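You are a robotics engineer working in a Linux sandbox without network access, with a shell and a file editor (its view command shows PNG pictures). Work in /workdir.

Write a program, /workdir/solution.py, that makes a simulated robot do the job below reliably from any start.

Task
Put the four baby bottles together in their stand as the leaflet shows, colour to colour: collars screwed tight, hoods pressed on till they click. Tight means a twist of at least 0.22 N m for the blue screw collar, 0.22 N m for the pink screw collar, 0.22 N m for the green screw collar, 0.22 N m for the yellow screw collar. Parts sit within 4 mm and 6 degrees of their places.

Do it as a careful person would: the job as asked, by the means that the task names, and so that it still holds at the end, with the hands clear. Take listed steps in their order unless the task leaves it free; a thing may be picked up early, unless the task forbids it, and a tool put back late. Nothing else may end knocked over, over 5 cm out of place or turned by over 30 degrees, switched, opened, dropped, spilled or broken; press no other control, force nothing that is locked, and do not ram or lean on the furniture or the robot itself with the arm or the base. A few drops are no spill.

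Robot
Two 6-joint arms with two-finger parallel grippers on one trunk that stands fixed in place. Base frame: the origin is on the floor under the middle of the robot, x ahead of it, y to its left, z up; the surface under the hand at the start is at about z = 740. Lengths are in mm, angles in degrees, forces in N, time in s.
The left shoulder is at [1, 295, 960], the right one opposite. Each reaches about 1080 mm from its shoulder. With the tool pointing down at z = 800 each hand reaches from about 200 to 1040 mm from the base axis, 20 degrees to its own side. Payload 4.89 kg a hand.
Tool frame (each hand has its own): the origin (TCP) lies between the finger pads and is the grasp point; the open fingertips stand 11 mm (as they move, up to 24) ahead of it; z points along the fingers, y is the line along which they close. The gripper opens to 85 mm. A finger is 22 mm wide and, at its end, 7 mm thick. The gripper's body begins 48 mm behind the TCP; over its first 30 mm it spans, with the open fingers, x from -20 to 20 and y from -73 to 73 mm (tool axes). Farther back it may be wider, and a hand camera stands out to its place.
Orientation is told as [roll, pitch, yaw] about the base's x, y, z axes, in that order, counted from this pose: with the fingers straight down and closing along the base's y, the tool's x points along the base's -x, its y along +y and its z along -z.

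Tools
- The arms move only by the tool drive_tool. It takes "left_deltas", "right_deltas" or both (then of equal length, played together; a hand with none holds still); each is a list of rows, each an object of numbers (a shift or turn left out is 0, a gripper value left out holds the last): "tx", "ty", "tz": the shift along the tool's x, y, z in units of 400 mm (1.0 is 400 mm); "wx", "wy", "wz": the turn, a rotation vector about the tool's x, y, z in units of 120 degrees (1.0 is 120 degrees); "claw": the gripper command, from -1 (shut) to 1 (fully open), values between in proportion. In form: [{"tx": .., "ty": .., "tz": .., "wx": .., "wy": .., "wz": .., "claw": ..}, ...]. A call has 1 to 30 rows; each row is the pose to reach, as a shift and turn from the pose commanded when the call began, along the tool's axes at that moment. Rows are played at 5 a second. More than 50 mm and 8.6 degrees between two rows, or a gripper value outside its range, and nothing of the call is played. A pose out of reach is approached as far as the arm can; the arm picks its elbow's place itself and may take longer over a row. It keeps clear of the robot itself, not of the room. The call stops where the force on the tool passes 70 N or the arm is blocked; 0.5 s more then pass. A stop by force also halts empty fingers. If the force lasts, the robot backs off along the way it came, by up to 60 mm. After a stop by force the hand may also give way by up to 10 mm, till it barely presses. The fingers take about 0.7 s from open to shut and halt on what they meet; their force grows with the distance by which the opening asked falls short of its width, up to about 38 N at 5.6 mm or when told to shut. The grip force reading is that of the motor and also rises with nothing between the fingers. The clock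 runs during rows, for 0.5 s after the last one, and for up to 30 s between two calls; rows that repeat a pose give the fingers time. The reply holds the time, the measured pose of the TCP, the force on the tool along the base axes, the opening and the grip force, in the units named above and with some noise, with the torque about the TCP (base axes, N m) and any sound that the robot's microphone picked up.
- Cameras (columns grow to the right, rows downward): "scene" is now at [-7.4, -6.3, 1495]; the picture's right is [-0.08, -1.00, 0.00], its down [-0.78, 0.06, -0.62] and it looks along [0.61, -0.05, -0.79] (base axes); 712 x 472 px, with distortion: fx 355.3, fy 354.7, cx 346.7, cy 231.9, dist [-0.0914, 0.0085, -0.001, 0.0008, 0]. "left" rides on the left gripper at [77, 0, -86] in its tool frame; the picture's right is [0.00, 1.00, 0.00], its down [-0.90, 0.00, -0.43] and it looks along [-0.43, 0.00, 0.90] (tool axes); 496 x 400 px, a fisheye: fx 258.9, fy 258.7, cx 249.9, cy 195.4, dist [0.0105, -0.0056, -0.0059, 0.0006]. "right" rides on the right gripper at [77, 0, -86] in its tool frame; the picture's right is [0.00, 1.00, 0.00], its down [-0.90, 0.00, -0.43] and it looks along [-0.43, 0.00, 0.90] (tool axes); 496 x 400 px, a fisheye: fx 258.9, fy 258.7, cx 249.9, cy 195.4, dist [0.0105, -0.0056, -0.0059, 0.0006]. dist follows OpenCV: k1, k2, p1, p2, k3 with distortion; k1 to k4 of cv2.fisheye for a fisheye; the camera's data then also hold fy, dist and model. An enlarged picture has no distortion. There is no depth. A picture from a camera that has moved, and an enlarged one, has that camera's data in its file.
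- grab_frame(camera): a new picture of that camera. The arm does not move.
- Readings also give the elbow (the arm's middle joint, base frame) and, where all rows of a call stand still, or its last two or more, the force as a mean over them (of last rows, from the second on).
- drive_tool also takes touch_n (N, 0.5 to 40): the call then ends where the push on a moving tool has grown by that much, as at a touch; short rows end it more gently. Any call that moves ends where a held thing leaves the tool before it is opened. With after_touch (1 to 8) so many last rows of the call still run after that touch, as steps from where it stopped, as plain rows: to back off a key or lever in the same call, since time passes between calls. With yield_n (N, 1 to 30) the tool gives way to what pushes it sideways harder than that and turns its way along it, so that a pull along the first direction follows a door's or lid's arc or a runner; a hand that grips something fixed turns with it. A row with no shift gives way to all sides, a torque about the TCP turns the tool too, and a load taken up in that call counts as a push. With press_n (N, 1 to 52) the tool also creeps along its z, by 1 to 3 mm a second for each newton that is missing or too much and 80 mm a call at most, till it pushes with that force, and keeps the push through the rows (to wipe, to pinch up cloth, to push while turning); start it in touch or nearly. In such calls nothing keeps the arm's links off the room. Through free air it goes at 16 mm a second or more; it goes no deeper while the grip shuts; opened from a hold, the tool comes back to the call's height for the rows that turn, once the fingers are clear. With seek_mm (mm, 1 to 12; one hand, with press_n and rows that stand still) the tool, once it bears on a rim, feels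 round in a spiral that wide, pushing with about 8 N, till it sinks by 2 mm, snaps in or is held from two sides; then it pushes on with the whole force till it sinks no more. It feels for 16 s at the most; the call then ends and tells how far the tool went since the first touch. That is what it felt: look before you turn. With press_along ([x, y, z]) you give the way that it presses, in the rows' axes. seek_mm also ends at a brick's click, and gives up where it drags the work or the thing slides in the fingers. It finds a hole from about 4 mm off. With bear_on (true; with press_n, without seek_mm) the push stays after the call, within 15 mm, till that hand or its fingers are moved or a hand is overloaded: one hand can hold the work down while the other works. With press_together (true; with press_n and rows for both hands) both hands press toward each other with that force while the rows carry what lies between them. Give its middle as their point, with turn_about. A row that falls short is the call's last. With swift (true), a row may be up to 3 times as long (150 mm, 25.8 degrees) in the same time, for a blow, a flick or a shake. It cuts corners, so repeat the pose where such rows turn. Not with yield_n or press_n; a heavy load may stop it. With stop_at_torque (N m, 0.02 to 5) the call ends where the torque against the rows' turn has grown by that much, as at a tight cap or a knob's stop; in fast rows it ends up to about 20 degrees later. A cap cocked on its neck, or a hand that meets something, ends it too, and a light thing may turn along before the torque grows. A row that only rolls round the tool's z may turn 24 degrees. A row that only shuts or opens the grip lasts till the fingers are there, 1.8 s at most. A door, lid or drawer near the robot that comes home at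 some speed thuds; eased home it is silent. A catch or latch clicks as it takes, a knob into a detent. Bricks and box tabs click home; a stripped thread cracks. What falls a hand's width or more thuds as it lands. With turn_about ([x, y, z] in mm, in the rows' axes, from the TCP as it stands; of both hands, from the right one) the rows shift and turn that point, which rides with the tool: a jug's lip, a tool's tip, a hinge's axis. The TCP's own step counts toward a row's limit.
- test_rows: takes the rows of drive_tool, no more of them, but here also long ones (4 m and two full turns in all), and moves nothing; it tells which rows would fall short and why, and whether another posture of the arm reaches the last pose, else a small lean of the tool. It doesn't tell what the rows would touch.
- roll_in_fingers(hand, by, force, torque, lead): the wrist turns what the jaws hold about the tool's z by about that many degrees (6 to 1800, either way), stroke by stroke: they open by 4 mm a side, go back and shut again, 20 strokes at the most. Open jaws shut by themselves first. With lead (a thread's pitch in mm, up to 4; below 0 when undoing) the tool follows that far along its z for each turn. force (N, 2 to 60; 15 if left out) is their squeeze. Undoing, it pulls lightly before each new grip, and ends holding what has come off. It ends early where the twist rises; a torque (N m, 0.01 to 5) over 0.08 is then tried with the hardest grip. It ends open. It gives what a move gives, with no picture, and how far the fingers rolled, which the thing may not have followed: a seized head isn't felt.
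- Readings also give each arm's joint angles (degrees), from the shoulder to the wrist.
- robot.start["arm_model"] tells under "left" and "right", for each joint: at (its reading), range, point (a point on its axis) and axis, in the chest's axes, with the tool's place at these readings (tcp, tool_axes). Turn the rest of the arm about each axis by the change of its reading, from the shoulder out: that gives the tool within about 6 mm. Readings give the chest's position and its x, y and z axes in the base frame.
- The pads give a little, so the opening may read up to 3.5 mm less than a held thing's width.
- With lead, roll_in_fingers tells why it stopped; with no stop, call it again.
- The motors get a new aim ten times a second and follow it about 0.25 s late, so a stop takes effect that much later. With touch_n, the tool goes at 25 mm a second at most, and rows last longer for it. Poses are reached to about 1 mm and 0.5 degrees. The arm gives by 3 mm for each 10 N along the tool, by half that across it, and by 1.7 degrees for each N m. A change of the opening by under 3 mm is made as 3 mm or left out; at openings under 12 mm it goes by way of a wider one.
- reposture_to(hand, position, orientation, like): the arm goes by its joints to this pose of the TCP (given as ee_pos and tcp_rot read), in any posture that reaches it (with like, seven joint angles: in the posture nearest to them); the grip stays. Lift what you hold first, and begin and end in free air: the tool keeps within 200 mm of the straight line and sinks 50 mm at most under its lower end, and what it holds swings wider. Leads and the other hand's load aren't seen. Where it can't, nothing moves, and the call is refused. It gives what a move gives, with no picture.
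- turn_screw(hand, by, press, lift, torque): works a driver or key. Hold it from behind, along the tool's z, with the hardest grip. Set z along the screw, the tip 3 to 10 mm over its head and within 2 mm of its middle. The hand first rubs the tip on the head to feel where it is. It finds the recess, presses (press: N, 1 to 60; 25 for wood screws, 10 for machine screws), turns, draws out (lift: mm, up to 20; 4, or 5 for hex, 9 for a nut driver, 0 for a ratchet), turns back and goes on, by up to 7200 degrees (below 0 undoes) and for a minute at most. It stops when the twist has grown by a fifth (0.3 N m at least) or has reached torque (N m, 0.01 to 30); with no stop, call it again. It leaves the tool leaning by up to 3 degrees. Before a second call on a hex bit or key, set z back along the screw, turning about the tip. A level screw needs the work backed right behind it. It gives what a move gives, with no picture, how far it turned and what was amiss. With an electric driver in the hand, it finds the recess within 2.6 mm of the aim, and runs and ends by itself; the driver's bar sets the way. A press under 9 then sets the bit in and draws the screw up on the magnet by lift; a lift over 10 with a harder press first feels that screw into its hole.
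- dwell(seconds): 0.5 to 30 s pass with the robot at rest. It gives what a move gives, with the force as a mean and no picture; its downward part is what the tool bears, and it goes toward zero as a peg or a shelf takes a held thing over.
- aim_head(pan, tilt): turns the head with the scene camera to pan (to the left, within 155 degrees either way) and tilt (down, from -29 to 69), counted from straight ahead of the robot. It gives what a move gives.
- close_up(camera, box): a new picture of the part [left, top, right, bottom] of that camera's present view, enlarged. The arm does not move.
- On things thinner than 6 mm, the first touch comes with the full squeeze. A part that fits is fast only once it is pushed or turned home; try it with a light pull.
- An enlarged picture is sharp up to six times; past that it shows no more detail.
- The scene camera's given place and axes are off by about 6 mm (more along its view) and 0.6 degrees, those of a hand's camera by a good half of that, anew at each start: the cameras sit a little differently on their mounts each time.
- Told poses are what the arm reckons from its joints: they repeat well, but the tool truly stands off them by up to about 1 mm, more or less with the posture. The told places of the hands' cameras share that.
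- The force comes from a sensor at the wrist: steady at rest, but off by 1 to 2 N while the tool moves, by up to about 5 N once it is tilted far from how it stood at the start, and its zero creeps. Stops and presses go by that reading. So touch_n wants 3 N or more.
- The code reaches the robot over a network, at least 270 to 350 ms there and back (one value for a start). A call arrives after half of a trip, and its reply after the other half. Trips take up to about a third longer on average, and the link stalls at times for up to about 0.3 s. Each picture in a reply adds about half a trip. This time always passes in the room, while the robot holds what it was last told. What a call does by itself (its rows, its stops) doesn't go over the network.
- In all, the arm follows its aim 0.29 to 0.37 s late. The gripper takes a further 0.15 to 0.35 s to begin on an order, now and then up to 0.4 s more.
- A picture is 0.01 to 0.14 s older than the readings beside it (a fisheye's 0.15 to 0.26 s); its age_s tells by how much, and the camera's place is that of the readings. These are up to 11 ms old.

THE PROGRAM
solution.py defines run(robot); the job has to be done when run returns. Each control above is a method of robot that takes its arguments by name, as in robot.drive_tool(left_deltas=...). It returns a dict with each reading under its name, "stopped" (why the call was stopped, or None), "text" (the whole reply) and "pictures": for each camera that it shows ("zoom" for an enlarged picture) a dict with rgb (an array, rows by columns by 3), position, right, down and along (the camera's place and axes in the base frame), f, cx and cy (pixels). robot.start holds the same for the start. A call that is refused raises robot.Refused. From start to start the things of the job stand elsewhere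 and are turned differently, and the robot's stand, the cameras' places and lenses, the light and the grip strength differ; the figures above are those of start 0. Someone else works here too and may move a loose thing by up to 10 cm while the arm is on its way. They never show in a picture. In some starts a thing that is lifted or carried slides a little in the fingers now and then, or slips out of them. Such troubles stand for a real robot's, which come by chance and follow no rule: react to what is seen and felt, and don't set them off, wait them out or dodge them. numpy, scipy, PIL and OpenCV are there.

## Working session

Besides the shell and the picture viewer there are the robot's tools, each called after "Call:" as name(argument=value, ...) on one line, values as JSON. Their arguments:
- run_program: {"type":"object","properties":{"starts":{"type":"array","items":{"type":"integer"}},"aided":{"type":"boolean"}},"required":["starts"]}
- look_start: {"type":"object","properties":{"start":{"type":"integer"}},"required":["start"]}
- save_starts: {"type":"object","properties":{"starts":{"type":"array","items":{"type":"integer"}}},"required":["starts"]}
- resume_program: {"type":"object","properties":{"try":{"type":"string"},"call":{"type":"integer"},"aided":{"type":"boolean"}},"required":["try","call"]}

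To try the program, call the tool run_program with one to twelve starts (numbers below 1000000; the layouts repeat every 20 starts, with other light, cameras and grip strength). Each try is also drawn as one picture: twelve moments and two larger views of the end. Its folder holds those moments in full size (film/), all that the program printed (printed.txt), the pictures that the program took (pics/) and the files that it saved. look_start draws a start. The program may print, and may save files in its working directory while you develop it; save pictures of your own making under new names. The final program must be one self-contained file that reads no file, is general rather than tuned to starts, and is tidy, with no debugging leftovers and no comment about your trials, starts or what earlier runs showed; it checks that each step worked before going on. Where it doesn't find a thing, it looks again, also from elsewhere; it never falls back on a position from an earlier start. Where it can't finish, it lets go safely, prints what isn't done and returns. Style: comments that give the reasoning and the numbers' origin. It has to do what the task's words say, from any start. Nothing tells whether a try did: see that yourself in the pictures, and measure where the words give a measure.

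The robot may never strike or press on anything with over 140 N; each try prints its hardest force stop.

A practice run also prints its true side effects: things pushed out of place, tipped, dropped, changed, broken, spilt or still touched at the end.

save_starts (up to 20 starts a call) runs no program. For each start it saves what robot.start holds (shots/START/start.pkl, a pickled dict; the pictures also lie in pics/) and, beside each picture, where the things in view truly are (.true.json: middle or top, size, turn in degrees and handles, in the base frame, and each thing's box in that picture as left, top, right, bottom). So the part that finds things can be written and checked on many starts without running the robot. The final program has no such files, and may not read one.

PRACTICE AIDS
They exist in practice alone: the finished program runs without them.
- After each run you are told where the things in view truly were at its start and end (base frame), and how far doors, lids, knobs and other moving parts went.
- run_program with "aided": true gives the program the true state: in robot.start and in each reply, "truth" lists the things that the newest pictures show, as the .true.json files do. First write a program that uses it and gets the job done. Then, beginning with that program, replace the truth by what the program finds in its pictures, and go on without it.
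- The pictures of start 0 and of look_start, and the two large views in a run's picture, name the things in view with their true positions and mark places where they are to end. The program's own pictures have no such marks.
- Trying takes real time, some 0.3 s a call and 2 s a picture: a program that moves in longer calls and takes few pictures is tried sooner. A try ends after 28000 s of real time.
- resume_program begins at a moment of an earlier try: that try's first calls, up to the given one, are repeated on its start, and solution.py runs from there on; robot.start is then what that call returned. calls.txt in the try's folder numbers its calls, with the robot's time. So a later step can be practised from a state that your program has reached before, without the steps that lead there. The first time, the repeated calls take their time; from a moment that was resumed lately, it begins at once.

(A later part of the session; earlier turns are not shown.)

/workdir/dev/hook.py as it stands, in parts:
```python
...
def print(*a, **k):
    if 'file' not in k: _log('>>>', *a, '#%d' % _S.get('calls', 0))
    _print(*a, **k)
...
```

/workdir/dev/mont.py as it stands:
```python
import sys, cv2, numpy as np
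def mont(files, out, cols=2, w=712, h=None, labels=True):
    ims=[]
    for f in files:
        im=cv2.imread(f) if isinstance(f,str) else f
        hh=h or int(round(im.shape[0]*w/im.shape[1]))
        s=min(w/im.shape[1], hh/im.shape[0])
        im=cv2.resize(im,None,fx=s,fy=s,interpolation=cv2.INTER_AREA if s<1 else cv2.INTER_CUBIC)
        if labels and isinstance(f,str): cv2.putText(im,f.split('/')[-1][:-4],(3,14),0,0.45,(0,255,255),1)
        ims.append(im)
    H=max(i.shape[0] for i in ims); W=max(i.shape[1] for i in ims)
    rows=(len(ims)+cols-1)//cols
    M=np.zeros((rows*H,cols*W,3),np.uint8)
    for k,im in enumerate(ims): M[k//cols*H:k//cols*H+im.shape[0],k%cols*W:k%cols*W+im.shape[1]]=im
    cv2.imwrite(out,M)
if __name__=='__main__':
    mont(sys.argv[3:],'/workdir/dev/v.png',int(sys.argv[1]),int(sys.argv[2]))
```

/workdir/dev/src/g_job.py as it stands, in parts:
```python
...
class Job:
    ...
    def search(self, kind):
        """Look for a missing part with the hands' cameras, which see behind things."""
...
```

```bash
cd /workdir; echo == 113; grep -n -B16 -A16 -E 'not on its seat|not where it was in' runs/015_start113/log.txt | cut -c1-170; grep -h 'inspect teat' runs/015*/log.txt | awk '$NF!="tt0"' | grep -v 's0\.[0-4]' | cut -c1-130
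```

```text
== 113
369-1190 route blue hood [622.6 229.9 770. ] t0.8 left slant 0 cost 37 -> blue seat #481 
370-1194    m 128 tried blue hood [622.6 229.3 770.7] t0.4 d [-0.  -0.5  0.8] s0.75 ERR [-0.4  0.3  0.7] tt0
371-1194    m 128 gauge blue hood [622.7 229.4 770.4] t0.2 d [0.2 0.  0.4] s0.75 ERR [-0.3  0.4  0.4] tt0
372-1200 feel left short -0.2 off [-0.1  0.2 -0.2] F [-0.3, -0.8, 0.3] 
373-1204 grip left gap 44.5 f 16 F [-0.4, -0.7, 0.8] 
374-1208    m 129 check_held blue hood [566.2 121.2 932.9] t1.7 d [ 0.3  0.5 -0.9] s0.16 ERR [ 0.2  0.2 10.9] tt0
375-1208    m 129 check_held blue hood [562.  120.5 925.1] t3.3 d [-3.9 -0.2 -8.7] s0.46 ERR [-4.  -0.5  3.1] tt0
376-1208    m 129 check_top blue collar [537.6 129.  856.8] t1.7 d [-1.2  1.4  0.2] s0.55 ERR [-1.4 -0.  -0.2] tt0
377-1211   ! 492 drive_tool stopped in row 4 (left hand): the force on the tool changed by as much as w []
378-1212 feel left short 14.4 off [ 0.5 -0.5 14.4] F [0.9, -2.9, 2.1] 
379-1212   ! 493 drive_tool stopped in row 4 (left hand): the force on the tool changed by as much as w []
380-1214 feel left short 12.8 off [ 0.1  0.2 12.8] F [1.0, -1.4, 0.2] 
381-1216 feel left short 1.8 off [-0.7  0.3  1.8] F [1.9, -1.7, 4.7] 
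382-1222    m 130 inspect blue hood [528.2 127.  879.1] t5.5 d [-9.4 -2.  -3.6] s0.42 
383-1222    m 130 inspect blue hood [525.7 126.5 885.5] t8.9 d [-11.8  -2.6  -5.1] s0.43 
384-1222    m 130 inspect blue collar [538.1 129.4 857.1] t1.2 d [0.5 0.4 0.3] s0.58 ERR [-0.9  0.4  0.1] tt0
385:1222 >>> 1222 s: the blue hood is not on its seat #498
386-1231 update v132 n=3 {} 
387-1231 update v133 n=3 {} 
388-1231 route none 
389-1231 route green hood [660.  416.4 770. ] t0.0 left slant 0 cost 40 -> green seat #503 (1.5s)
390-1239 update v134 n=3 {} 
391-1239    m 135 tried green hood [661.9 415.6 769.8] t1.5 d [ 0.9 -0.1 -0.2] s0.70 
392-1239    m 135 gauge green hood [661.8 415.6 770.1] t1.2 d [-0.1  0.   0.1] s0.69 
393-1239 route green hood [661.8 415.6 770.1] t1.2 left slant 0 cost 41 -> green seat #506 
394-1242    m 136 tried green hood [662.  415.2 769.7] t0.9 d [ 0.2 -0.4 -0.4] s0.71 
395-1242    m 136 gauge green hood [661.6 415.3 770. ] t0.2 d [-0.4  0.1  0. ] s0.74 
396-1248 feel left short -0.7 off [ 0.2  0.2 -0.7] F [-0.5, -0.9, 0.1] 
397-1252 grip left gap 45.2 f 17 F [-0.4, -0.7, 0.4] 
398-1258    m 137 check_held green hood [558.6 -48.3 943.8] t1.2 d [-0.4 -0.5  0.8] s0.56 
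399-1258    m 137 check_held green hood [558.5 -48.3 944. ] t1.4 d [-0.5 -0.5  0.9] s0.57 
400-1258    m 137 check_top green collar [537.8 -26.5 857.2] t0.7 d [-3.5  1.   0.2] s0.56 
401-1263 feel left short 0.1 off [ 0.3 -0.7  0.1] F [-0.1, -1.2, 1.5] 
--
446-1398 feel right short 1.6 off [0.4 0.6 1.6] F [-0.4, 0.4, 3.4] 
447-1398   ! 574 drive_tool  ['heard: snap']
448-1402 route none 
449-1402 route pink hood [ 814.2 -311.4  763. ] t0.0 right slant -15 cost 66 -> pink seat #575 
450-1406 update v150 n=1 {} 
451-1406    m 151 tried pink hood [ 807.8 -312.2  762.4] t1.8 d [ 1.   2.3 -0.6] s0.76 
452-1406    m 151 gauge pink hood [ 807.7 -312.4  763. ] t1.2 d [-0.1 -0.2 -0. ] s0.74 
453-1406 route pink hood [ 807.7 -312.4  763. ] t1.2 right slant -15 cost 66 -> pink seat #578 
454-1410    m 152 tried pink hood [ 807.9 -312.7  763.8] t0.7 d [ 0.2 -0.3  0.8] s0.87 
455-1410    m 152 gauge pink hood [ 807.9 -312.6  763.5] t0.6 d [0.1 0.1 0.5] s0.86 
456-1416 feel right short -0.4 off [ 0.4  0.2 -0.3] F [-0.4, 0.3, 0.4] 
457-1420 grip right gap 44.5 f 17 F [-0.4, 0.4, 0.3] 
458-1426    m 153 check_held pink hood [554.5  74.9 944.2] t0.6 d [ 1.  -0.2  0.2] s0.59 
459-1426    m 153 check_held pink hood [553.9  74.7 944.4] t4.0 d [ 0.4 -0.4  0.4] s0.60 
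460-1426    m 153 check_top pink collar [540.2  51.9 857.1] t5.9 d [0.4 0.8 0.1] s0.32 ERR [1.2 0.9 0.1] tt0
461-1426    m 153 check_top pink collar [540.2  51.9 857.1] t5.9 d [0.4 0.8 0.1] s0.32 ERR [1.2 0.9 0.1] tt0
462:1426 >>> 1426 s: the pink collar is not where it was in the stand #587
463-1433 update v155 n=0 {} 
464-1433 update v156 n=0 {} 
465-1440    m 157 check_held pink hood [ 381.2 -133.5  810.9] t1.3 d [0.6 0.8 0.4] s0.60 
466-1440    m 157 check_held pink hood [ 380.6 -133.8  811.2] t4.2 d [0.  0.5 0.7] s0.63 
467-1446 feel right short -0.1 off [ 0.4  0.  -0.1] F [0.1, 0.7, 0.5] 
468-1453 update v158 n=1 {} 
469-1453 update v159 n=1 {} 
470-1453 route none 
471-1453 route pink hood [ 381.5 -133.9  770. ] t0.0 left slant 0 cost 40 -> pink seat #601 
472-1459 update v160 n=1 {} 
473-1459    m 161 tried pink hood [ 379.1 -133.3  769. ] t1.2 d [-0.1 -0.3 -1. ] s0.84 
474-1459    m 161 gauge pink hood [ 379.  -133.   769.8] t0.6 d [-0.1  0.3 -0.2] s0.83 
475-1459 route pink hood [ 379.  -133.   769.8] t0.6 left slant 0 cost 40 -> pink seat #604 
476-1463    m 162 tried pink hood [ 378.8 -133.2  770.6] t0.1 d [-0.1 -0.2  0.8] s0.86 
477-1463    m 162 gauge pink hood [ 378.9 -133.2  770.4] t0.2 d [ 0.1 -0.1  0.4] s0.85 
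478-1469 feel left short -0.5 off [ 0.1 -0.7 -0.5] F [-0.6, -0.6, 0.6] 
556    m 76 inspect teat [617.6 -65.1 880.6] t5.5 d [-2.6 -0.5  1.4] s0.74 ERR [ 0.6 -0.1  0.6] tt6
521    m 78 inspect teat [537.8 -30.5 881.2] t6.3 d [-2.5 -2.7  2. ] s0.70 ERR [0.8 1.5 0.2] tt7
409    m 63 inspect teat [ 538.4 -107.4  879.4] t4.5 d [-1.5 -0.3  0.5] s0.70 ERR [ 1.4  0.6 -0.6] tt4
442    m 68 inspect teat [536.5 -29.8 880.3] t6.8 d [-3.4 -1.   0.9] s0.71 ERR [ 0.5  0.2 -0.7] tt7
608    m 84 inspect teat [617.8 -92.9 880.6] t6.8 d [-3.4 -0.9  1.1] s0.72 ERR [-0.2  0.1 -0.4] tt7
532    m 77 inspect teat [ 587.5 -207.5  880.7] t5.9 d [-2.6 -1.   1.7] s0.67 ERR [ 1.5  0.5 -0.3] tt6
640    m 92 inspect teat [588.5 -52.8 881.2] t5.4 d [-2.  -1.8  2.2] s0.72 ERR [1.5 0.2 0.2] tt6
396    m 63 inspect teat [ 586.4 -157.4  881.1] t7.2 d [-3.7 -1.4  2.3] s0.67 ERR [1.4 0.6 0.1] tt7
419    m 66 inspect teat [ 586.2 -157.6  881.4] t7.1 d [-3.4 -1.   2.6] s0.69 ERR [1.2 0.4 0.4] tt7
443    m 69 inspect teat [ 586.6 -156.2  880.9] t6.5 d [-3.1  0.2  2.1] s0.67 ERR [ 0.6  0.8 -0.1] tt6
474    m 74 inspect teat [586.8 -80.  881. ] t6.4 d [-2.8 -1.5  1.9] s0.72 ERR [0.8 0.  0. ] tt7
543    m 84 inspect teat [587.7  -2.5 880.9] t6.0 d [-2.1 -2.   1.9] s0.71 ERR [0.7 0.5 0.9] tt6
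478    m 73 inspect teat [537.5 -28.7 880.5] t5.0 d [-2.4 -0.3  1.4] s0.72 ERR [1.5 0.3 0.5] tt5
489    m 67 inspect teat [610.9 106.5 880.2] t5.0 d [-2.4  0.4  0.9] s0.69 ERR [0.9 0.5 0.2] tt6
```

```bash
cd /workdir; sed -n 52,64p runs/015_start105/log.txt | cut -c1-170; sed -n 401,446p runs/015_start113/log.txt | cut -c1-150 | grep -v -E 'tried|gauge|route none'; cat dev/src/b_vision.py
```

```text
162    m 27 tried yellow bottle [ 598.1 -392.3  796.2] t0.1 d [ 0.2 -0.2 -0.5] s0.60 ERR [ 0.1 -0.3 -0.8] tt0
162    m 27 tried yellow bottle [ 598.1 -392.3  796.2] t0.1 d [ 1.  -0.2 -0.8] s0.60 ERR [ 0.1 -0.3 -0.8] tt0
162    m 27 tried yellow bottle [ 624.8 -401.   772.1] t91.6 d [-3.3 -4.8  0.9] s0.16 ERR [ 26.8  -9.  -24.9] tt0
162    m 27 tried yellow bottle [ 623.6 -403.7  770.8] t91.5 d [-1.7  0.9 -0.4] s0.16 ERR [ 25.6 -11.7 -26.2] tt0
162    m 27 gauge yellow bottle [ 598.  -392.3  796.6] t0.1 d [-0.1  0.  -0.4] s0.59 ERR [ 0.  -0.3 -0.4] tt0
172 feel right short -0.1 off [ 0.1 -0.7 -0.1] F [0.2, -0.1, 0.3] 
176 grip right gap 48.0 f 41 F [0.4, 0.3, 0.1] 
185    m 28 check_held yellow bottle [660.7 161.  920.9] t0.7 d [ 0.2 -0.  -0.1] s0.44 ERR [-0.3 -0.  -1.1] tt1
185    m 28 check_held yellow bottle [660.8 161.  920.9] t0.7 d [ 0.3 -0.  -0.2] s0.43 ERR [-0.2 -0.  -1.1] tt1
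185    m 28 check_top yellow ring [642.1 140.3 767.9] t0.5 d [-0.9 -0.1 -0.1] s0.90 
189   ! 78 drive_tool stopped in row 3 (right hand): the force on the tool changed by as much as  []
191 feel right short 29.3 off [-0.1  0.3 29.3] F [0.2, -0.2, 1.1] 
191   ! 79 drive_tool stopped in row 3 (right hand): the force on the tool changed by as much as  []
1263 feel left short 0.1 off [ 0.3 -0.7  0.1] F [-0.1, -1.2, 1.5] 
1268    m 138 inspect green hood [537.6 -26.6 883.7] t1.0 d [-0.1 -0.   0.7] s0.60 
1268    m 138 inspect green collar [539.  -26.7 857.3] t0.8 d [ 1.2 -0.2  0.1] s0.29 
1271    m 139 check_top green hood [537.6 -26.1 883.2] t0.3 d [-0.   0.4  0.2] s0.64 
1275 grip left gap 0.0 f 32 F [0.0, -1.3, 0.3] 
1278 feel left short 1.5 off [ 0.1 -0.4  1.5] F [-0.5, -0.5, 2.9] 
1278   ! 527 drive_tool  ['heard: snap']
1281 route blue hood [610.4 103.5 770. ] t0.0 right slant 0 cost 63 -> blue seat #528 
1295 update v140 n=2 {} 
1295 route blue hood [611.5 102.8 771.1] t90.3 left slant -45 cost 251 -> blue blue hood [ 381. -133.  772.] t0.0 #533 (4.8s)
1330 feel left short -0.2 off [-0.4  0.6  0.3] F [0.0, -0.4, 2.0] 
1334 grip left gap 44.5 f 17 F [-0.5, -0.1, 4.9] 
1343    m 143 check_held blue hood [ 381.3 -132.6  811.7] t1.4 d [ 0.1  0.8 -0.1] s0.67 ERR [-0.7  2.4  0.7] tt2
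1343    m 143 check_held blue hood [ 381.4 -132.4  811.7] t1.2 d [ 0.2  1.  -0.1] s0.73 ERR [-0.6  2.6  0.7] tt2
1348 feel left short -0.5 off [ 0.3 -0.4 -0.5] F [-2.1, -0.6, -3.1] 
1352 route blue hood [ 381. -133.  772.] t0.0 right slant 0 cost 37 -> blue seat #549 
1360 update v144 n=2 {} 
1360 route blue hood [ 383.  -135.4  770. ] t1.1 right slant 0 cost 37 -> blue seat #553 
1370 feel right short -0.5 off [ 0.2 -0.1 -0.5] F [-0.3, 0.2, 0.3] 
1374 grip right gap 45.2 f 17 F [-0.5, 0.1, 0.7] 
1379    m 147 check_held blue hood [557.8 150.4 934.5] t1.1 d [ 0.5 -0.2  0.1] s0.53 ERR [0.8 0.4 0.5] tt1
1379    m 147 check_held blue hood [557.8 150.4 934.5] t1.3 d [ 0.6 -0.2  0.1] s0.53 ERR [0.8 0.4 0.5] tt1
1379    m 147 check_top blue collar [539.2 128.8 857.4] t0.7 d [ 1.2 -1.2  0.3] s0.52 ERR [ 0.2 -0.2  0.4] tt0
1384 feel right short 0.0 off [ 0.  -0.2  0. ] F [-0.5, 0.3, 0.0] 
1389    m 148 inspect blue hood [539. 129. 884.] t2.2 d [-0.2  0.2  1. ] s0.60 ERR [ 1. -0.  1.] tt0
1389    m 148 inspect blue collar [539.6 130.7 858. ] t0.7 d [0.3 1.9 0.6] s0.29 ERR [1.6 1.7 1. ] tt0
1392    m 149 check_top blue hood [539.1 129.2 883.1] t0.4 d [0.1 0.2 0.1] s0.59 ERR [1.1 0.2 0.1] tt0
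1396 grip right gap 0.0 f 32 F [-0.3, 0.2, -0.2] 
1398 feel right short 1.6 off [0.4 0.6 1.6] F [-0.4, 0.4, 3.4] 
# ---------------------------------------------------------------------------- pictures

# Each colour class is a line in the plane (ln R/G, ln B/G) of white-balanced pictures,
# read off their histogram; shade and translucence move a colour along its line.
PALETTE = {
    "mat": [(0.18, -0.12), (0.28, -0.22)],
    "wood": [(0.14, -0.26), (0.31, -0.49)],
    "white": [(-0.04, 0.04), (0.04, -0.06)],
    "amber": [(0.27, -0.67), (0.48, -1.20)],
    "yellow": [(0.08, -0.42), (0.17, -0.70), (0.20, -2.50)],
    "green": [(-0.18, -0.18), (-1.50, -0.85)],
    "blue": [(-0.22, 0.22), (-0.50, 0.45), (-1.30, 0.75)],
    "pink": [(0.28, 0.08), (1.20, 0.45)],
}
CLASS = {name: index for index, name in enumerate([*PALETTE, "dark"])}
MAT_CHROMA = np.array([0.215, -0.155])  # the mat against the stand's white plate


def palette_table():
    """Nearest class for each chroma from -2.56 to 2.56 in steps of 0.01."""
    nearness = []
    for line in PALETTE.values():
        canvas = np.ones((512, 512), np.uint8)
        cv2.polylines(canvas, [np.int32(np.round(np.array(line) * 100 + 256))], False, 0)
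        nearness.append(cv2.distanceTransform(canvas, cv2.DIST_L2, cv2.DIST_MASK_PRECISE))
    return np.argmin(nearness, axis=0).astype(np.uint8)


CLASS_OF_CHROMA = palette_table()


class Camera:
    """What has been learnt about one camera: its colour cast and its true place on its mount."""

    def __init__(self):
        self.cast = np.zeros(2)
        self.error = np.zeros(6)  # shift (mm) and turn (degrees) in the axes of its mount


class View:
    """An enlarged, hence undistorted, picture with its camera's corrected pose."""

    def __init__(self, picture, camera, mount=np.eye(3)):
        self.camera, self.mount = camera, mount
        self.raw = cv2.GaussianBlur(np.asarray(picture["rgb"], np.float32), (0, 0), 0.9) + 1
        self.size = np.array(self.raw.shape[1::-1])
        self.f, self.middle = picture["f"], np.array([picture["cx"], picture["cy"]])
        axes = np.column_stack([picture[name] for name in ("right", "down", "along")])
        self.told = np.array(picture["position"], float), Rotation.from_matrix(axes).as_matrix()
        self.hidden = np.zeros(self.raw.shape[:2], np.uint8)  # where the robot is in the way
        self.locate()
        self.classify()

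    def locate(self, error=None):
        error = self.camera.error if error is None else error
        self.eye = self.told[0] + self.mount @ error[:3]
        self.axes = turn(self.mount @ error[3:]) @ self.told[1]
        return self

    def classify(self):
        rgb = self.raw / np.float32(np.exp([self.camera.cast[0], 0, self.camera.cast[1]]))
        self.chroma = np.log(rgb[..., ::2] / rgb[..., 1:2])
        self.value = rgb.max(axis=2)
        cell = np.clip(self.chroma * 100 + 256.5, 0, 511).astype(int)
        self.label = CLASS_OF_CHROMA[cell[..., 1], cell[..., 0]]
        # Under 30 of 255 the chroma is noise; the fingers are greys darker than 70.
        self.label[self.value < np.where(self.label == CLASS["white"], 70, 30)] = CLASS["dark"]
        # Edges are sought mostly in colour, since shadows and grain are edges of brightness.
        self.tones = rgb @ np.float32([[0.17, 1.5, 0], [0.17, -1.5, -1.5], [0.17, 0, 1.5]])
        self.memo = {}

    def has(self, colour):
        """1 where the picture has this colour, else 0."""
        if colour not in self.memo:
            mask = self.label == CLASS[colour]
            if colour == "amber":  # turns yellow where its red is overexposed
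                mask |= (self.label == CLASS["yellow"]) & (self.raw[..., 0] > 243)
            self.memo[colour] = np.float32(mask)
        return self.memo[colour]

    def slopes(self, blur):
        """The steps in tone from left to right and from top to bottom, at this blur."""
        blur = round(blur * 2) / 2
        if blur not in self.memo:
            smooth = cv2.GaussianBlur(self.tones, (0, 0), blur)
            gain = 2.5 * np.hypot(blur, 1.5) / 8  # makes a sharp step read as its height
            self.memo[blur] = [cv2.Sobel(smooth, -1, k, 1 - k, scale=gain) for k in (1, 0)]
        return self.memo[blur]

    def pixel(self, points):
        local = (points - self.eye) @ self.axes
        return self.middle + self.f * local[..., :2] / np.maximum(local[..., 2:], 1.0)

    def point(self, pixels, z):
        """Where the rays through these pixels meet the level z."""
        flat = (np.asarray(pixels, float) - self.middle) / self.f
        rays = flat @ self.axes[:, :2].T + self.axes[:, 2]
        return self.eye + rays * (z - self.eye[2]) / np.minimum(rays[..., 2:], -1e-3)

    def scale(self, point):
        """Pixels per mm at this point."""
        return self.f / max((point - self.eye) @ self.axes[:, 2], 1.0)

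    def sample(self, image, pixels, outside=0, mode=cv2.INTER_LINEAR):
        grid = np.float32(pixels if pixels.ndim == 3 else pixels[None])
        found = cv2.remap(image, grid, None, mode, borderValue=outside)
        return found if pixels.ndim == 3 else found[0]

    def is_hidden(self, pixels):
        return self.sample(self.hidden, pixels, 1, cv2.INTER_NEAREST) > 0

    def paint(self, canvas, points, origin=0, value=1):
        """Fill the picture of the convex hull of these points."""
        pixels = np.clip(self.pixel(points) - origin, -4000, 4000)
        cv2.fillConvexPoly(canvas, cv2.convexHull(np.int32(pixels * 16)), value, cv2.LINE_8, 4)

    def paint_part(self, canvas, part, origin=0, grow=0.0):
        for piece in part.shape.pieces:
            self.paint(canvas, part.circles([(r + grow, z) for r, z in piece], 24), origin)


# ---------------------------------------------------------------------------- finding parts

def match(view, evidence, guess, area):
    """Slide the guessed part's silhouette over the box `area`. Returns (quality, part).

    Quality is the share of the silhouette in the part's colour, less the share that is
    plainly something else, less the share of a band around it that has the colour too.
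    """
    scale = view.scale(guess.centre)
    band = max(2, round(4 * scale))
    outline = view.pixel(guess.circles(guess.shape.outline, 16))
    low = np.floor(outline.min(axis=0)).astype(int) - 2 * band
    size = np.ceil(outline.max(axis=0)).astype(int) + 2 * band - low
    if size.max() > 1.5 * view.size.max():
        return -1.0, guess
    body = np.zeros(size[::-1], np.float32)
    view.paint_part(body, guess, low)
    near = cv2.dilate(body, np.ones((3, 3)))
    around = cv2.dilate(near, cv2.getStructuringElement(cv2.MORPH_ELLIPSE, (2 * band + 1,) * 2)) - near
    around /= around.sum()
    facing = unit(view.eye - guess.centre) @ guess.axis
    if guess.shape.hole and abs(facing) > 0.3:
        mouth = np.zeros_like(body)
        circle = (guess.shape.hole[0], guess.shape.height) if facing > 0 else (guess.shape.hole[1], 0)
        view.paint(mouth, guess.circles([circle], 24), low)
        body *= 1 - mouth
        around += 0.4 * mouth / max(mouth.sum(), 1)
    corner = np.array(area[:2]) - size // 2
    extent = tuple(int(v) for v in np.array(area[2:]) + size)
    crop = np.float32([[1, 0, -corner[0]], [0, 1, -corner[1]]])
    own, known, spill = (cv2.warpAffine(image, crop, extent, flags=cv2.INTER_NEAREST) for image in evidence)
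    body /= max(body.sum(), 1)
    in_sight = np.maximum(cv2.matchTemplate(known, body, cv2.TM_CCORR), 0.4) ** 0.55
    quality = cv2.matchTemplate(own, body, cv2.TM_CCORR) / in_sight
    _, best, _, where = cv2.minMaxLoc(quality - cv2.matchTemplate(spill, around, cv2.TM_CCORR))
    centre = view.point(view.pixel(guess.centre) + corner + where - low, guess.centre[2])
    return best, guess.moved(centre - guess.centre)


def resting_axes(kind):
    """Every way in which the part may lie, other than upright."""
    step = 15 if kind == "bottle" else 30
    return [leaning(tilt, heading) for tilt in SHAPES[kind].rests
            for heading in (range(0, 360, step) if tilt < 180 else [0])]


def candidates(view, colour, kinds, floor, ignore):
    """Each (quality, part) that could explain a patch of this colour.

    floor(point) is the height that a part rests on; pixels in `ignore` count for nothing.
    """
    patch = (view.has(colour) > 0) & ((view.hidden | ignore) == 0)
    # Bare ground inside a silhouette refutes it; another colour may just stand in front.
    ground = (view.has("mat") + view.has("wood") > 0) & ((view.hidden | ignore) == 0)
    count, regions, boxes, middles = cv2.connectedComponentsWithStats(np.uint8(patch))
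    found = []
    for index in range(1, count):
        spot = view.point(middles[index], TABLE_Z + 25)
        if boxes[index, 4] < 250 * view.scale(spot) ** 2:  # half of a vent seen on edge
            continue
        # A collar's bore has the collar's colour, but is far darker than its outside.
        own = patch & (view.value > 0.5 * np.median(view.value[regions == index]))
        # White that goes on into the leaflet or the stand is no vent.
        spill = view.has(colour) if colour == "white" else own
        evidence = [np.float32(image) for image in (own - 0.5 * ground, patch | ground, spill)]

        def tried(kind, axis):
            guess = new_part(kind, colour).resting(spot, floor(spot), axis)
            guess = guess.resting(view.point(middles[index], guess.centre[2]), floor(spot), axis)
            quality, part = match(view, evidence, guess, boxes[index, :4])
            # Parts stand upright unless they have fallen, so a tie goes to upright.
            return quality - (0 if axis is UP else 0.05 if kind == "bottle" else 0.15), part

        upright = [tried(kind, UP) for kind in kinds]
        found += upright
        for quality, part in upright:
            if max(q for q, _ in upright) < 0.72 or (part.kind == "bottle" and quality > 0.3):
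                found += [tried(part.kind, axis) for axis in resting_axes(part.kind)]
    return found


# ---------------------------------------------------------------------------- measuring parts

def edge_points(view, part):
    """Points on the part's contours: (points, outward normals in the picture, on its outline)."""
    spacing = max(2.5, 1.2 * view.scale(part.centre))
    eye_height = (view.eye - part.pos) @ part.axis
    pieces = part.shape.pieces
    loops = pieces + [[mark[:2]] for mark in part.shape.marks]
    hulls = []
    for loop in loops:
        points = part.circles(loop)
        pixels = view.pixel(points)
        order = cv2.convexHull(np.float32(pixels), returnPoints=False)[:, 0]
        sides = np.roll(pixels[order], -1, axis=0) - pixels[order]
        lengths = np.linalg.norm(sides, axis=1) + 1e-9
        hulls.append((points[order], pixels[order], sides[:, ::-1] * [1, -1] / lengths[:, None], lengths))
    result = []
    for index, (corners, _, normals, lengths) in enumerate(hulls):
        ends = np.cumsum(lengths)
        along = np.arange(0, ends[-1], min(spacing, ends[-1] / 30))
        side = np.minimum(np.searchsorted(ends, along, side="right"), len(ends) - 1)
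        share = 1 - (ends[side] - along) / lengths[side]
        points = corners[side] + share[:, None] * (np.roll(corners, -1, axis=0) - corners)[side]
        keep, outer = np.ones(len(points), bool), np.full(len(points), index < len(pieces))
        if index >= len(pieces):  # a mark shows only where its surface faces the camera
            radius, height, slope = part.shape.marks[index - len(pieces)]
            outward, _, upward = leaning(slope, 0)
            facing, sight = outward * (points - part.at(height)) / radius + upward * part.axis, view.eye - points
            keep = np.sum(facing * sight, axis=1) > 0.12 * np.linalg.norm(sight, axis=1)
        for piece, (_, pixels, walls, _) in zip(pieces, hulls):
            low, high = piece[0][1], piece[-1][1]
            if piece is not loops[index]:
                clear = (view.pixel(points) @ walls.T - np.sum(pixels * walls, axis=1)).max(axis=1) > 0
                outer &= clear
                if loops[index][-1][1] <= low < eye_height or loops[index][0][1] >= high > eye_height:
                    keep &= clear  # that piece is in front
        result.append((points[keep], normals[side][keep], outer[keep]))
    return [np.concatenate(column) for column in zip(*result)]


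def edge_strength(view, colour, pixels, normals, outer, blur):
    """How plainly (0 to 1) the picture has an edge at each pixel, square to its normal."""
    du, dv = (view.sample(slope, pixels) for slope in view.slopes(blur))
    across = np.linalg.norm(du * normals[:, :1] + dv * normals[:, 1:], axis=-1)
    along = np.linalg.norm(du * normals[:, 1:] - dv * normals[:, :1], axis=-1)
    strength = np.maximum(across - along, 0)
    # A true outline has the part's own colour within it, and not beyond. Half strength is at
    # a step of 5 in 255, about what the bare rim of a clear hood makes.
    beyond, within = (view.sample(view.has(colour), pixels + k * blur * normals) for k in (3, -7))
    return strength / (strength + 5) * (1 - 0.6 * beyond * outer) * (1 - 0.5 * (1 - within) * outer), across


def visible_edges(view, part, above):
    points, normals, outer = edge_points(view, part)
    pixels = view.pixel(points)
    seen = ~view.is_hidden(pixels) & ((points - part.pos) @ part.axis > above)
    return points[seen], pixels[seen], normals[seen], outer[seen], seen.mean()


def align(view, part, search, above):
    """Slide the part across the view, by up to `search` mm, onto the most edges."""
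    points, pixels, normals, outer, _ = visible_edges(view, part, above)
    if len(points) < 20:
        return 0.0, part
    scale = view.scale(part.centre)
    step = max(0.6 * scale, 1.0)
    steps = np.arange(-int(search * scale / step), int(search * scale / step) + 1) * step
    shifts = np.stack(np.meshgrid(steps, steps), axis=-1).reshape(-1, 1, 2)
    score = edge_strength(view, part.colour, pixels[::2] + shifts, normals[::2], outer[::2], step)[0].mean(axis=1)
    return score.max(), part.moved(view.axes[:, :2] @ shifts[score.argmax(), 0] / scale)


def fit(part, views, prior, loose, tilt, above):
    """Pull the part's edges onto the nearest ones in the views. Returns (support, part).

    Support is the mean strength of the edges found in place.
    """
    stiffness = np.diag(1 / np.square([*loose, *[np.radians(tilt)] * 3]))
    for reach in (1.6, 1.6, 1.2, 1.0, 0.8, 0.6, 0.6):
        normal = stiffness.copy()
        pull = stiffness @ np.r_[prior.centre - part.centre, cross(part.axis, prior.axis)]
        agree = []
        for view in views:
            points, pixels, normals, outer, share = visible_edges(view, part, above)
            if len(points) < 20:
                continue
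            scale = view.scale(part.centre)
            span, blur = max(reach * scale, 2.0), max(0.22 * scale, 0.8)
            steps = np.linspace(-1.2, 1.2, 25) * span
            strength, across = edge_strength(view, part.colour, pixels + steps[:, None, None] * normals,
                                             normals, outer, blur)
            crest = (across >= np.roll(across, 1, axis=0)) & (across >= np.roll(across, -1, axis=0))
            score = (strength * crest * np.exp(-(steps[:, None] / span) ** 2))[1:-1]
            best, index = score.argmax(axis=0) + 1, np.arange(len(points))
            before, peak, after = (across[best + k, index] for k in (-1, 0, 1))
            between = np.clip(0.5 * (before - after) / np.minimum(before + after - 2 * peak, -1e-6), -0.5, 0.5)
            offset, trust = steps[best] + 0.1 * span * between, (strength * crest)[best, index]
            # Pixels along the normal per mm of each point's motion, then per change of pose.
            local = np.column_stack([view.f * normals, -np.sum(normals * (pixels - view.middle), axis=1)])
            slope = local @ view.axes.T / ((points - view.eye) @ view.axes[:, 2:])
            slope = np.hstack([slope, np.cross(points - part.centre, slope)])
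            # Neighbouring points share their errors, so they count as 25 good to 0.12 mm.
            weight = trust ** 2 / (1 + (offset / (0.4 * span)) ** 2) * 25 * share / len(points)
            weight /= max(0.12 * scale, 0.3) ** 2
            normal += slope.T @ (slope * weight[:, None])
            pull += slope.T @ (offset * weight)
            agree.append(np.mean(trust * np.exp(-(offset / max(0.5 * scale, 1.2)) ** 2)))
        if not agree:
            return 0.0, part
        change = np.linalg.solve(normal, pull)
        change /= max(1, np.linalg.norm(change[3:]) / 0.12, np.linalg.norm(change[:3]) / 6)
        part = part.turned(turn(np.degrees(change[3:]))).moved(change[:3])
    return float(np.mean(agree)) / part.shape.plain, part


def measure(prior, views, loose=(8, 8, 1.5), tilt=20.0, search=5.0, above=-1.0):
    """The pose near `prior` that best explains the views' edges. Returns (support, part).

    `loose` (mm along the base axes) and `tilt` say how wrong the prior may be, `search` (mm)
    how far off its edges may be. Edges under the height `above` on the part are left out.
    """
    def oddness(part):
        shift = np.sum(((part.centre - prior.centre) / loose) ** 2)
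        return 0.01 * (shift + 2 * (angle(part.axis, prior.axis) / tilt) ** 2)

    view = views[-1]
    ray = unit(prior.centre - view.eye)
    depth = 1 / np.linalg.norm(ray / loose)
    guesses = [prior.moved(k * depth * ray) for k in ((0, -1.2, 1.2) if depth > 3 else (0,))]
    # Neighbouring guesses differ by about 2 mm at the part's ends, which fit can bridge.
    step = 130 / max(prior.shape.height / 2, 12)
    for lean in np.arange(step, min(1.8 * tilt, 3.5 * step), step):
        for heading in np.linspace(0, 360, round(5 * lean / step), endpoint=False):
            guesses.append(prior.turned(swing(prior.axis, frame(prior.axis) @ leaning(lean, heading))))
    aligned = sorted((align(view, guess, search, above) for guess in guesses),
                     key=lambda item: oddness(item[1]) - item[0])
    fits = [fit(part, views, prior, loose, tilt, above) for _, part in aligned[:4]]
    return min(fits, key=lambda item: oddness(item[1]) - item[0])
```

```bash
cd /workdir; cat dev/vlib.py dev/sv.py dev/t13.py dev/t16.py
```

```text
import pickle,glob,sys,time
src=''.join(open(f).read() for f in sorted(glob.glob('/workdir/dev/src/[a-y]_*.py')))
exec(compile(src,'src','exec'))
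sys.path.insert(0,'/workdir/dev')
from mont import mont
np.set_printoptions(precision=2,suppress=True,linewidth=200)
def load(path):
    P=pickle.load(open(path,'rb')); cams={c:Camera() for c in('scene','left','right')}
    V=[View(p,cams[p['cam']]) for p in P]
    for v,p in zip(V,P): v.p=p; v.tag=p['tag']
    V=[v for v in V if 'dist' not in v.p]
    st=np.array([t for t in P[0]['truth'] if 'stand' in t['name']][0]['centre'])
    for c,cam in cams.items():
        g=np.array([st+[dx,dy,-16] for dx in(-70,-110,-150) for dy in range(-300,300,10)]); s=[]
        for v in V:
            if v.camera is cam:
                u=v.pixel(g); ok=~v.is_hidden(u)&(v.sample(v.value,u)>35); s+=list(v.sample(v.chroma,u)[ok])
        if len(s)>3: cam.cast=np.median(s,0)-MAT_CHROMA
    for v in V: v.classify()
    return V
PAL=np.array([(70,90,120),(90,170,210),(255,255,255),(0,120,255),(0,255,255),(0,200,0),(255,100,0),(200,100,255),(0,0,0)],'u1')
def bgr(v): return np.clip(v.raw[...,::-1],0,255).astype('u1').copy()
def draw(v,parts,im=None,S=1,col=(0,0,255)):
    im=bgr(v) if im is None else im
    if S!=1: im=cv2.resize(im,None,fx=S,fy=S,interpolation=cv2.INTER_CUBIC)
    for p in parts:
        pts,_,_=edge_points(v,p); u=v.pixel(pts)
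        for q,h in zip(u,v.is_hidden(u)): cv2.circle(im,tuple(int(round(k)) for k in np.clip((q+.5)*S-.5,-5,5000)),1 if S>1 or v.scale(p.centre)>2 else 0,(255,0,255) if h else col,-1)
    return im
def crop(v,part,im,S=1,pad=1.15,out=300):
    u=v.pixel(part.circles(part.shape.outline,16)); c=(u.min(0)+u.max(0))/2*S; k=(u.max(0)-u.min(0)).max()/2*pad*S
    return cv2.warpAffine(im,np.float32([[out/2/k,0,out/2-c[0]*out/2/k],[0,out/2/k,out/2-c[1]*out/2/k]]),(out,out),flags=cv2.INTER_AREA)
def tpart(t):
    n=t['name']; kind='hood' if 'hood' in n else 'collar' if 'collar' in n else 'vent' if 'vent' in n else 'teat' if 'teat' in n else 'bottle' if 'baby' in n else 'stand'
    if kind=='stand': return None
    p=new_part(kind,n.split()[0]); return p.moved(np.array(t['centre'])-p.centre)
def pose_of(r,h): return Pose(np.array(r[h+'_ee_pos']),Rotation.from_euler('xyz',r[h+'_tcp_rot'],degrees=True).as_matrix()@DOWN)
def undist(p):
    K=np.array([[p['f'],0,p['cx']],[0,p.get('fy',p['f']),p['cy']],[0,0,1]]); N=K.copy(); N[1,1]=N[0,0]
    return dict(p,rgb=cv2.undistort(p['rgb'],K,np.array(p['dist']),None,N)),K,N
def hide_robot(v,poses,gaps={'left':85,'right':85}):
    for h in HANDS:
        c,r=body_balls(Posture(h,stacked([poses[h]])),gaps[h]); hide_balls(v,c[0],r+12)
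def show_bench(v,b,S=1):
    im=bgr(v); im[v.hidden>0]//=2
    if S!=1: im=cv2.resize(im,None,fx=S,fy=S,interpolation=cv2.INTER_CUBIC)
    brd=b.leaflet.corners(740); brd[2:,2]+=260
    for c in (b.table.corners(740),b.mat.corners(747),brd,b.plate.corners(757)):
        cv2.polylines(im,[np.int32(np.clip(v.pixel(c)*S,-3000,3000))[[0,1,3,2]]],True,(0,255,0),1)
    for p in b.loose+b.seated:
        pts,_,o=edge_points(v,p); u=v.pixel(pts[o])*S
        if len(u)>2 and np.abs(u).max()<3000:
            cv2.polylines(im,[cv2.convexHull(np.int32(u))],True,(0,0,255),1)
            if p.kind!='ring': cv2.putText(im,p.kind[0].upper()+('%d'%p.tilt if p.tilt>1 else ''),tuple(np.int32(u.max(0))),0,.4,(255,255,255),1)
    return im
def compare(b,T):
    out=[]
    for t in T:
        tp=tpart(t)
        if tp is None: out.append('stand %s'%(b.plate.centre-t['centre'][:2]).round()); continue
        c=[p for p in b.loose if p.kind==tp.kind and p.colour==tp.colour and np.linalg.norm(p.centre-tp.centre)<40]
        if not c: out.append('MISS %s %s'%(tp,tp.centre))
        elif abs(c[0].tilt-t['tilt'])>40: out.append('TILT %s %d/%d'%(tp,c[0].tilt,t['tilt']))
    from collections import Counter
    n=Counter(str(p) for p in b.loose); out.append(str(len(b.loose))+str({k:v for k,v in n.items() if v!=(4 if k in('vent','teat') else 1)}))
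    return '; '.join(out)
def loadv(run,n):
    d=pickle.load(open(glob.glob(f'/workdir/runs/{run}/v%03d.pk'%n)[0],'rb')); cam=Camera(); cam.cast=d['cast']; cam.error=d['error']
    v=View(dict(d['pic'],rgb=cv2.imdecode(d['jpg'],1)[...,::-1]),cam,d['mount']); v.hidden=cv2.imdecode(d['hidden'],0); v.d=d; v.rgb=cv2.imdecode(d['jpg'],1)
    v.drawn=[(w,s,Part(**a),Part(**p),g) for w,s,a,p,g in d['drawn']]; v.truth=d['truth']
    b=Bench(); B=d['bench']
    for k in ('table','mat','leaflet','plate'): setattr(b,k,B[k] and Patch(*B[k]))
    b.loose=[Part(**p) for p in B['loose']]; b.stacks={c:[Part(**p) for p in s] for c,s in B['stacks'].items()}; v.bench=b; v.after=[Part(**p) for p in d['after']]
    return v
def sheet(ims,cols,path='/workdir/dev/v.png'):
    h=max(i.shape[0] for i in ims); w=max(i.shape[1] for i in ims); rows=-(-len(ims)//cols); S=np.zeros((rows*h,cols*w,3),'u1')
    for k,i in enumerate(ims): S[k//cols*h:k//cols*h+i.shape[0],k%cols*w:k%cols*w+i.shape[1]]=i
    cv2.imwrite(path,S)
"""sv.py RUN N[:k|r|b] ...  draws the last measure (or k-th; r raw; b bench; a all)"""
exec(open('/workdir/dev/vlib.py').read())
ims=[]
for a in sys.argv[2:]:
    n,_,k=a.partition(':'); v=loadv(sys.argv[1],int(n)); im=v.rgb.copy()
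    if k=='b' or (not k and not v.drawn): v.bench.loose=v.after; im=show_bench(v,v.bench)
    elif k!='r':
        D=v.drawn if k=='a' else [v.drawn[int(k) if k else -1]]
        im=draw(v,[d[3] for d in D],im); cv2.putText(im,' '.join('%s %.2f'%(d[0],d[1]) for d in D[-2:]),(5,35),0,.5,(255,255,255),1)
    cv2.putText(im,n,(5,15),0,.5,(255,255,255),1); ims.append(im)
sheet(ims,min(len(ims),3 if ims[0].shape[1]<600 else 2))
"""hood fits offline, by situation"""
exec(open('/workdir/dev/vlib.py').read())
def cases(kind,g):
    for f in sorted(glob.glob(f'/workdir/runs/{g}/v*.pk')):
        d=pickle.load(open(f,'rb')); D=[x for x in d['drawn'] if x[2]['kind']==kind]
        if D:
            v=loadv(f.split('/')[-2],int(f[-6:-3])); v.tag=f.split('/')[-2][4:]+':'+f[-6:-3]; seen=set()
            for w,s,a,p,g_ in v.drawn:
                if a.kind==kind and w not in seen and w!='gauge': seen.add(w); yield v,w,a,p
def truth_of(v,p):
    T=[t for t in v.truth or [] if (q:=tpart(t)) is not None and q.kind==p.kind and np.linalg.norm(q.centre-p.centre)<25]
    return T[0] if T else None
if __name__=='__main__':
  C=list(cases('hood','014*'))
  for name,sh in dict(old=SHAPES['hood'],new=Shape([[(24.15,0),(24,28.6),(15,44.5),(12,46)]]),mark=Shape([[(24.15,0),(24,28.6),(15,44.5),(12,46)]],marks=((13.4,45.3,20),))).items():
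    SHAPES['hood']=sh; R={}
    for v,w,a,p in C:
        if w=='tried' and a.pos[2]>800: continue
        if w=='tried': s,q=measure(a,[v],(8,8,3),20,6)
        elif w=='check_held': s,q=measure(a,[v],(4,4,4),10,9)
        else: s,q=measure(replace(a,axis=UP),[v],(3,3,2),10,9)
        t=truth_of(v,q); R.setdefault(w,[]).append('%.0f%s'%(q.tilt,'/%d'%t['tilt'] if t else '')+':%d'%(s*100))
    print(name)
    for w in R: print('  ',w,' '.join(R[w]))
"""refit all logged cases"""
__name__='x'; exec(open('/workdir/dev/t13.py').read())
q=lambda a:'/'.join('%.2f'%x for x in np.nanpercentile(a,[0,50,100]))
for kind in sys.argv[2:] or STEPS:
    R={}
    for v,w,a,p in cases(kind,sys.argv[1]):
        if w=='tried' and a.pos[2]<800:
            v.bench.hide_blockers(v,a); s,f=measure(a,[v],(8,8,3),6 if kind=='bottle' else 20,6)
        elif w=='check_held': s,f=measure(a,[v],(4,4,4),10,9)
        else: continue
        t=truth_of(v,f); R.setdefault(w,[]).append((s,abs(f.tilt-t['tilt']) if t else np.nan,np.linalg.norm(f.centre-t['centre']) if t else np.nan,angle(f.axis,a.axis)))
    for w in R: A=np.array(R[w]); print(kind,w,'s',q(A[:,0]),'tilt err',q(A[:,1]),'err',q(A[:,2]),'turned',q(A[:,3]))
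```

```bash
cd /workdir; cat > dev/t17.py <<'E'
import re,glob,sys
for f in sorted(glob.glob('runs/%s/log.txt'%sys.argv[1])):
    L=open(f).read().split('\n'); H=[]
    for l in L:
        if 'check_held teat' in l: H.append(l)
        if 'inspect teat' in l and len(H)>=2:
            s=[float(re.search(r' s(\d\.\d+)',h).group(1)) for h in H[:2]]
            print(f[9:-8],l.split()[2],s,'FREE' if s[1]>s[0]+.06 else 'firm',l[l.index(' t',l.index(']')):],'|',H[0][H[0].index('ERR'):] if 'ERR' in H[0] else ''); H=[]
E
python3 dev/t17.py '015*' | sort -k5,5
```

```text
start101 78 [0.4, 0.48] FREE  t6.3 d [-2.5 -2.7  2. ] s0.70 ERR [0.8 1.5 0.2] tt7 | ERR [1.4 1.4 0.1] tt1
start105 84 [0.38, 0.45] FREE  t6.8 d [-3.4 -0.9  1.1] s0.72 ERR [-0.2  0.1 -0.4] tt7 | ERR [ 1.   0.3 -0.5] tt1
start106 77 [0.43, 0.5] FREE  t5.9 d [-2.6 -1.   1.7] s0.67 ERR [ 1.5  0.5 -0.3] tt6 | ERR [ 2.5  0.8 -0.1] tt1
start111 63 [0.4, 0.47] FREE  t7.2 d [-3.7 -1.4  2.3] s0.67 ERR [1.4 0.6 0.1] tt7 | ERR [1.5 0.6 0.1] tt0
start111 66 [0.41, 0.49] FREE  t7.1 d [-3.4 -1.   2.6] s0.69 ERR [1.2 0.4 0.4] tt7 | ERR [ 1.2  0.2 -0.5] tt0
start111 74 [0.41, 0.48] FREE  t6.4 d [-2.8 -1.5  1.9] s0.72 ERR [0.8 0.  0. ] tt7 | ERR [ 1.5  0.9 -0.9] tt0
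start111 84 [0.39, 0.46] FREE  t6.0 d [-2.1 -2.   1.9] s0.71 ERR [0.7 0.5 0.9] tt6 | ERR [1.4 0.3 0.1] tt0
start113 73 [0.37, 0.46] FREE  t5.0 d [-2.4 -0.3  1.4] s0.72 ERR [1.5 0.3 0.5] tt5 | ERR [ 1.2  0.6 -0.1] tt0
start100 71 [0.52, 0.57] firm  t0.0 d [ 0.2 -0.6  0.4] s0.72 ERR [0.6 0.5 0.3] tt0 | ERR [ 1.9  0.6 -0.7] tt1
start100 76 [0.45, 0.51] firm  t5.5 d [-2.6 -0.5  1.4] s0.74 ERR [ 0.6 -0.1  0.6] tt6 | ERR [ 1.7  0.1 -0.6] tt0
start100 87 [0.46, 0.49] firm  t0.2 d [-0.1  0.   0.3] s0.71 ERR [-0.2  0.4  0.3] tt0 | ERR [ 1.4  1.  -0.7] tt0
start100 92 [0.47, 0.5] firm  t0.5 d [-0.3  0.2  0.3] s0.72 ERR [-0.   0.7  0.3] tt0 | ERR [ 1.5  1.1 -0.5] tt0
start101 63 [0.47, 0.51] firm  t0.5 d [-0.1  0.1  0.2] s0.68 ERR [ 0.3 -0.4 -0.3] tt0 | ERR [ 1.7 -2.2 -0.5] tt1
start101 68 [0.44, 0.49] firm  t0.2 d [-0.2  0.4  0.1] s0.71 ERR [0.3 1.  0.1] tt0 | ERR [1.8 1.5 0.1] tt1
start101 73 [0.48, 0.52] firm  t0.7 d [ 0.1 -0.3 -0.7] s0.69 ERR [ 0.3 -1.1 -0.7] tt0 | ERR [ 0.4 -1.7 -0.8] tt1
start102 71 [0.53, 0.58] firm  t0.1 d [ 0.1  0.  -0.1] s0.72 ERR [ 1.6 -0.8  0.1] tt0 | ERR [ 2.3 -0.9 -0.4] tt0
start102 76 [0.52, 0.55] firm  t0.3 d [0.4 0.  0.6] s0.71 ERR [ 1.4 -0.2  0.5] tt0 | ERR [ 2.4 -1.8  0.1] tt0
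start102 81 [0.51, 0.54] firm  t0.4 d [-0.   0.1  0.3] s0.70 ERR [ 0.7 -0.   0. ] tt0 | ERR [ 0.8 -0.1 -1. ] tt0
start102 86 [0.57, 0.59] firm  t0.4 d [ 0.1 -0.3  0. ] s0.69 ERR [ 1.8 -0.8  0.5] tt0 | ERR [ 1.9 -1.5 -0.3] tt0
start103 63 [0.41, 0.47] firm  t4.5 d [-1.5 -0.3  0.5] s0.70 ERR [ 1.4  0.6 -0.6] tt4 | ERR [ 1.8  0.4 -0.5] tt0
start103 68 [0.36, 0.42] firm  t6.8 d [-3.4 -1.   0.9] s0.71 ERR [ 0.5  0.2 -0.7] tt7 | ERR [ 1.5  0.4 -0.2] tt1
start103 73 [0.38, 0.44] firm  t0.4 d [-0.   0.2 -0.5] s0.67 ERR [ 1.   0.6 -0.6] tt0 | ERR [ 0.8  1.2 -0.8] tt2
start103 78 [0.53, 0.57] firm  t0.2 d [-0.1 -0.4 -0.8] s0.72 ERR [ 1.8 -1.1 -0.5] tt0 | ERR [ 2.6 -1.9 -0.8] tt1
start105 69 [0.43, 0.47] firm  t0.1 d [ 0.5 -0.2 -0.1] s0.69 ERR [ 1.2 -0.1 -0.3] tt0 | ERR [ 1.8 -0.9  1.1] tt1
start105 74 [0.49, 0.52] firm  t0.0 d [-0.6 -0.2  0.3] s0.68 ERR [ 0.8 -0.3  0.5] tt0 | ERR [ 2.2 -0.6 -0.6] tt0
start105 79 [0.48, 0.5] firm  t0.3 d [-0.3 -0.4  0. ] s0.70 ERR [ 1.1 -0.1  0.2] tt0 | ERR [ 3.  -0.3  0.6] tt0
start106 82 [0.43, 0.49] firm  t0.3 d [-0.2  0.5  0.5] s0.71 ERR [1.1 0.4 0.5] tt0 | ERR [ 2.5  0.8 -0.9] tt1
start106 87 [0.45, 0.49] firm  t0.5 d [-0.   0.   0.7] s0.71 ERR [-0.5 -0.9  0.7] tt0 | ERR [ 0.4 -2.   0.4] tt0
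start106 92 [0.47, 0.48] firm  t5.4 d [-2.  -1.8  2.2] s0.72 ERR [1.5 0.2 0.2] tt6 | ERR [ 3.2  1.5 -2. ] tt0
start108 71 [0.44, 0.49] firm  t0.1 d [-0.3  0.3  0. ] s0.71 ERR [ 0.5 -0.3 -0.1] tt0 | ERR [ 0.9 -0.2 -0.2] tt0
start108 76 [0.41, 0.46] firm  t0.1 d [ 0.1 -0.   0.1] s0.73 ERR [ 0.1 -0.8  0.1] tt0 | ERR [ 1.5 -0.1  0.1] tt0
start108 81 [0.51, 0.54] firm  t0.4 d [ 0.  -0.2 -0.5] s0.72 ERR [ 0.6 -2.2 -0.4] tt0 | ERR [ 0.6 -2.3 -0.3] tt0
start108 86 [0.42, 0.46] firm  t0.0 d [-0.1 -0.2  0.1] s0.69 ERR [ 0.3 -0.5 -0.1] tt0 | ERR [1.5 0.3 0.1] tt0
start109 69 [0.52, 0.56] firm  t0.4 d [-0.2 -0.5 -0.2] s0.69 ERR [ 0.  -0.8 -0.2] tt0 | ERR [ 0.5 -1.5 -0.7] tt1
start109 74 [0.5, 0.55] firm  t0.3 d [ 0.3 -0.2  0. ] s0.70 ERR [0.9 0.7 0. ] tt0 | ERR [ 1.   0.9 -0.4] tt0
start109 79 [0.49, 0.52] firm  t0.4 d [ 0.6 -0.2 -0.1] s0.65 ERR [ 0.3  0.6 -0.1] tt0 | ERR [ 0.   1.5 -0.6] tt0
start109 88 [0.5, 0.52] firm  t0.2 d [ 0.3 -0.4  0.1] s0.73 ERR [ 0.6 -0.2  0.1] tt0 | ERR [ 1.1 -1.6 -1.9] tt1
start110 66 [0.45, 0.5] firm  t0.1 d [-0.3  0.3  0.1] s0.73 ERR [0.4 0.5 0.3] tt0 | ERR [ 2.1  0.3 -0.5] tt0
start110 71 [0.46, 0.5] firm  t0.3 d [-0.2  0.2  0.1] s0.76 ERR [0.6 0.6 0.2] tt0 | ERR [ 1.7  0.6 -0.5] tt1
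start110 76 [0.5, 0.52] firm  t0.2 d [-0.2 -0.1 -0. ] s0.74 ERR [1.1 0.7 0.2] tt0 | ERR [ 2.5 -0.2 -0.5] tt0
start110 81 [0.42, 0.45] firm  t0.5 d [-0.   0.4  0.3] s0.73 ERR [0.8 0.  0.3] tt0 | ERR [ 0.9  0.4 -0.4] tt0
start111 69 [0.45, 0.51] firm  t6.5 d [-3.1  0.2  2.1] s0.67 ERR [ 0.6  0.8 -0.1] tt6 | ERR [ 2.4 -0.  -0. ] tt0
start111 79 [0.45, 0.49] firm  t0.2 d [ 0.3 -0.1  0.1] s0.67 ERR [0.8 0.3 0.1] tt0 | ERR [ 1.9 -0.  -0.3] tt1
start113 63 [0.42, 0.48] firm  t0.1 d [ 0.6 -0.3 -0.2] s0.72 ERR [ 1.5 -0.3 -0.2] tt0 | ERR [ 2.1 -0.2 -0.5] tt1
start113 68 [0.5, 0.54] firm  t0.1 d [-0.4  0.1  0.5] s0.72 ERR [-0.9  0.5  0.2] tt0 | ERR [ 0.6 -0.8 -0.8] tt0
start113 78 [0.44, 0.5] firm  t0.2 d [-0.1  0.2 -0.3] s0.73 ERR [-0.6  0.2 -0.3] tt0 | ERR [-0.  -0.7 -0.9] tt0
start115 67 [0.52, 0.57] firm  t5.0 d [-2.4  0.4  0.9] s0.69 ERR [0.9 0.5 0.2] tt6 | ERR [ 1.9  0.1 -1.1] tt0
start115 72 [0.51, 0.54] firm  t0.1 d [-0.4  0.5 -0.1] s0.74 ERR [ 0.9 -0.4  0. ] tt0 | ERR [ 1.7 -0.6 -0.8] tt0
start115 77 [0.48, 0.52] firm  t0.2 d [0.2 0.2 0.2] s0.70 ERR [1.  0.9 0.4] tt0 | ERR [ 1.6 -0.2 -0.1] tt0
start115 82 [0.51, 0.55] firm  t0.0 d [ 0.3 -0.2 -0.3] s0.72 ERR [ 0.9  0.2 -0.3] tt0 | ERR [ 1.9 -0.2 -0.8] tt0
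```

```bash
cd /workdir; python3 dev/sv.py 015_start111 62:r 62:0 62:1
```

```text
(no output)
```

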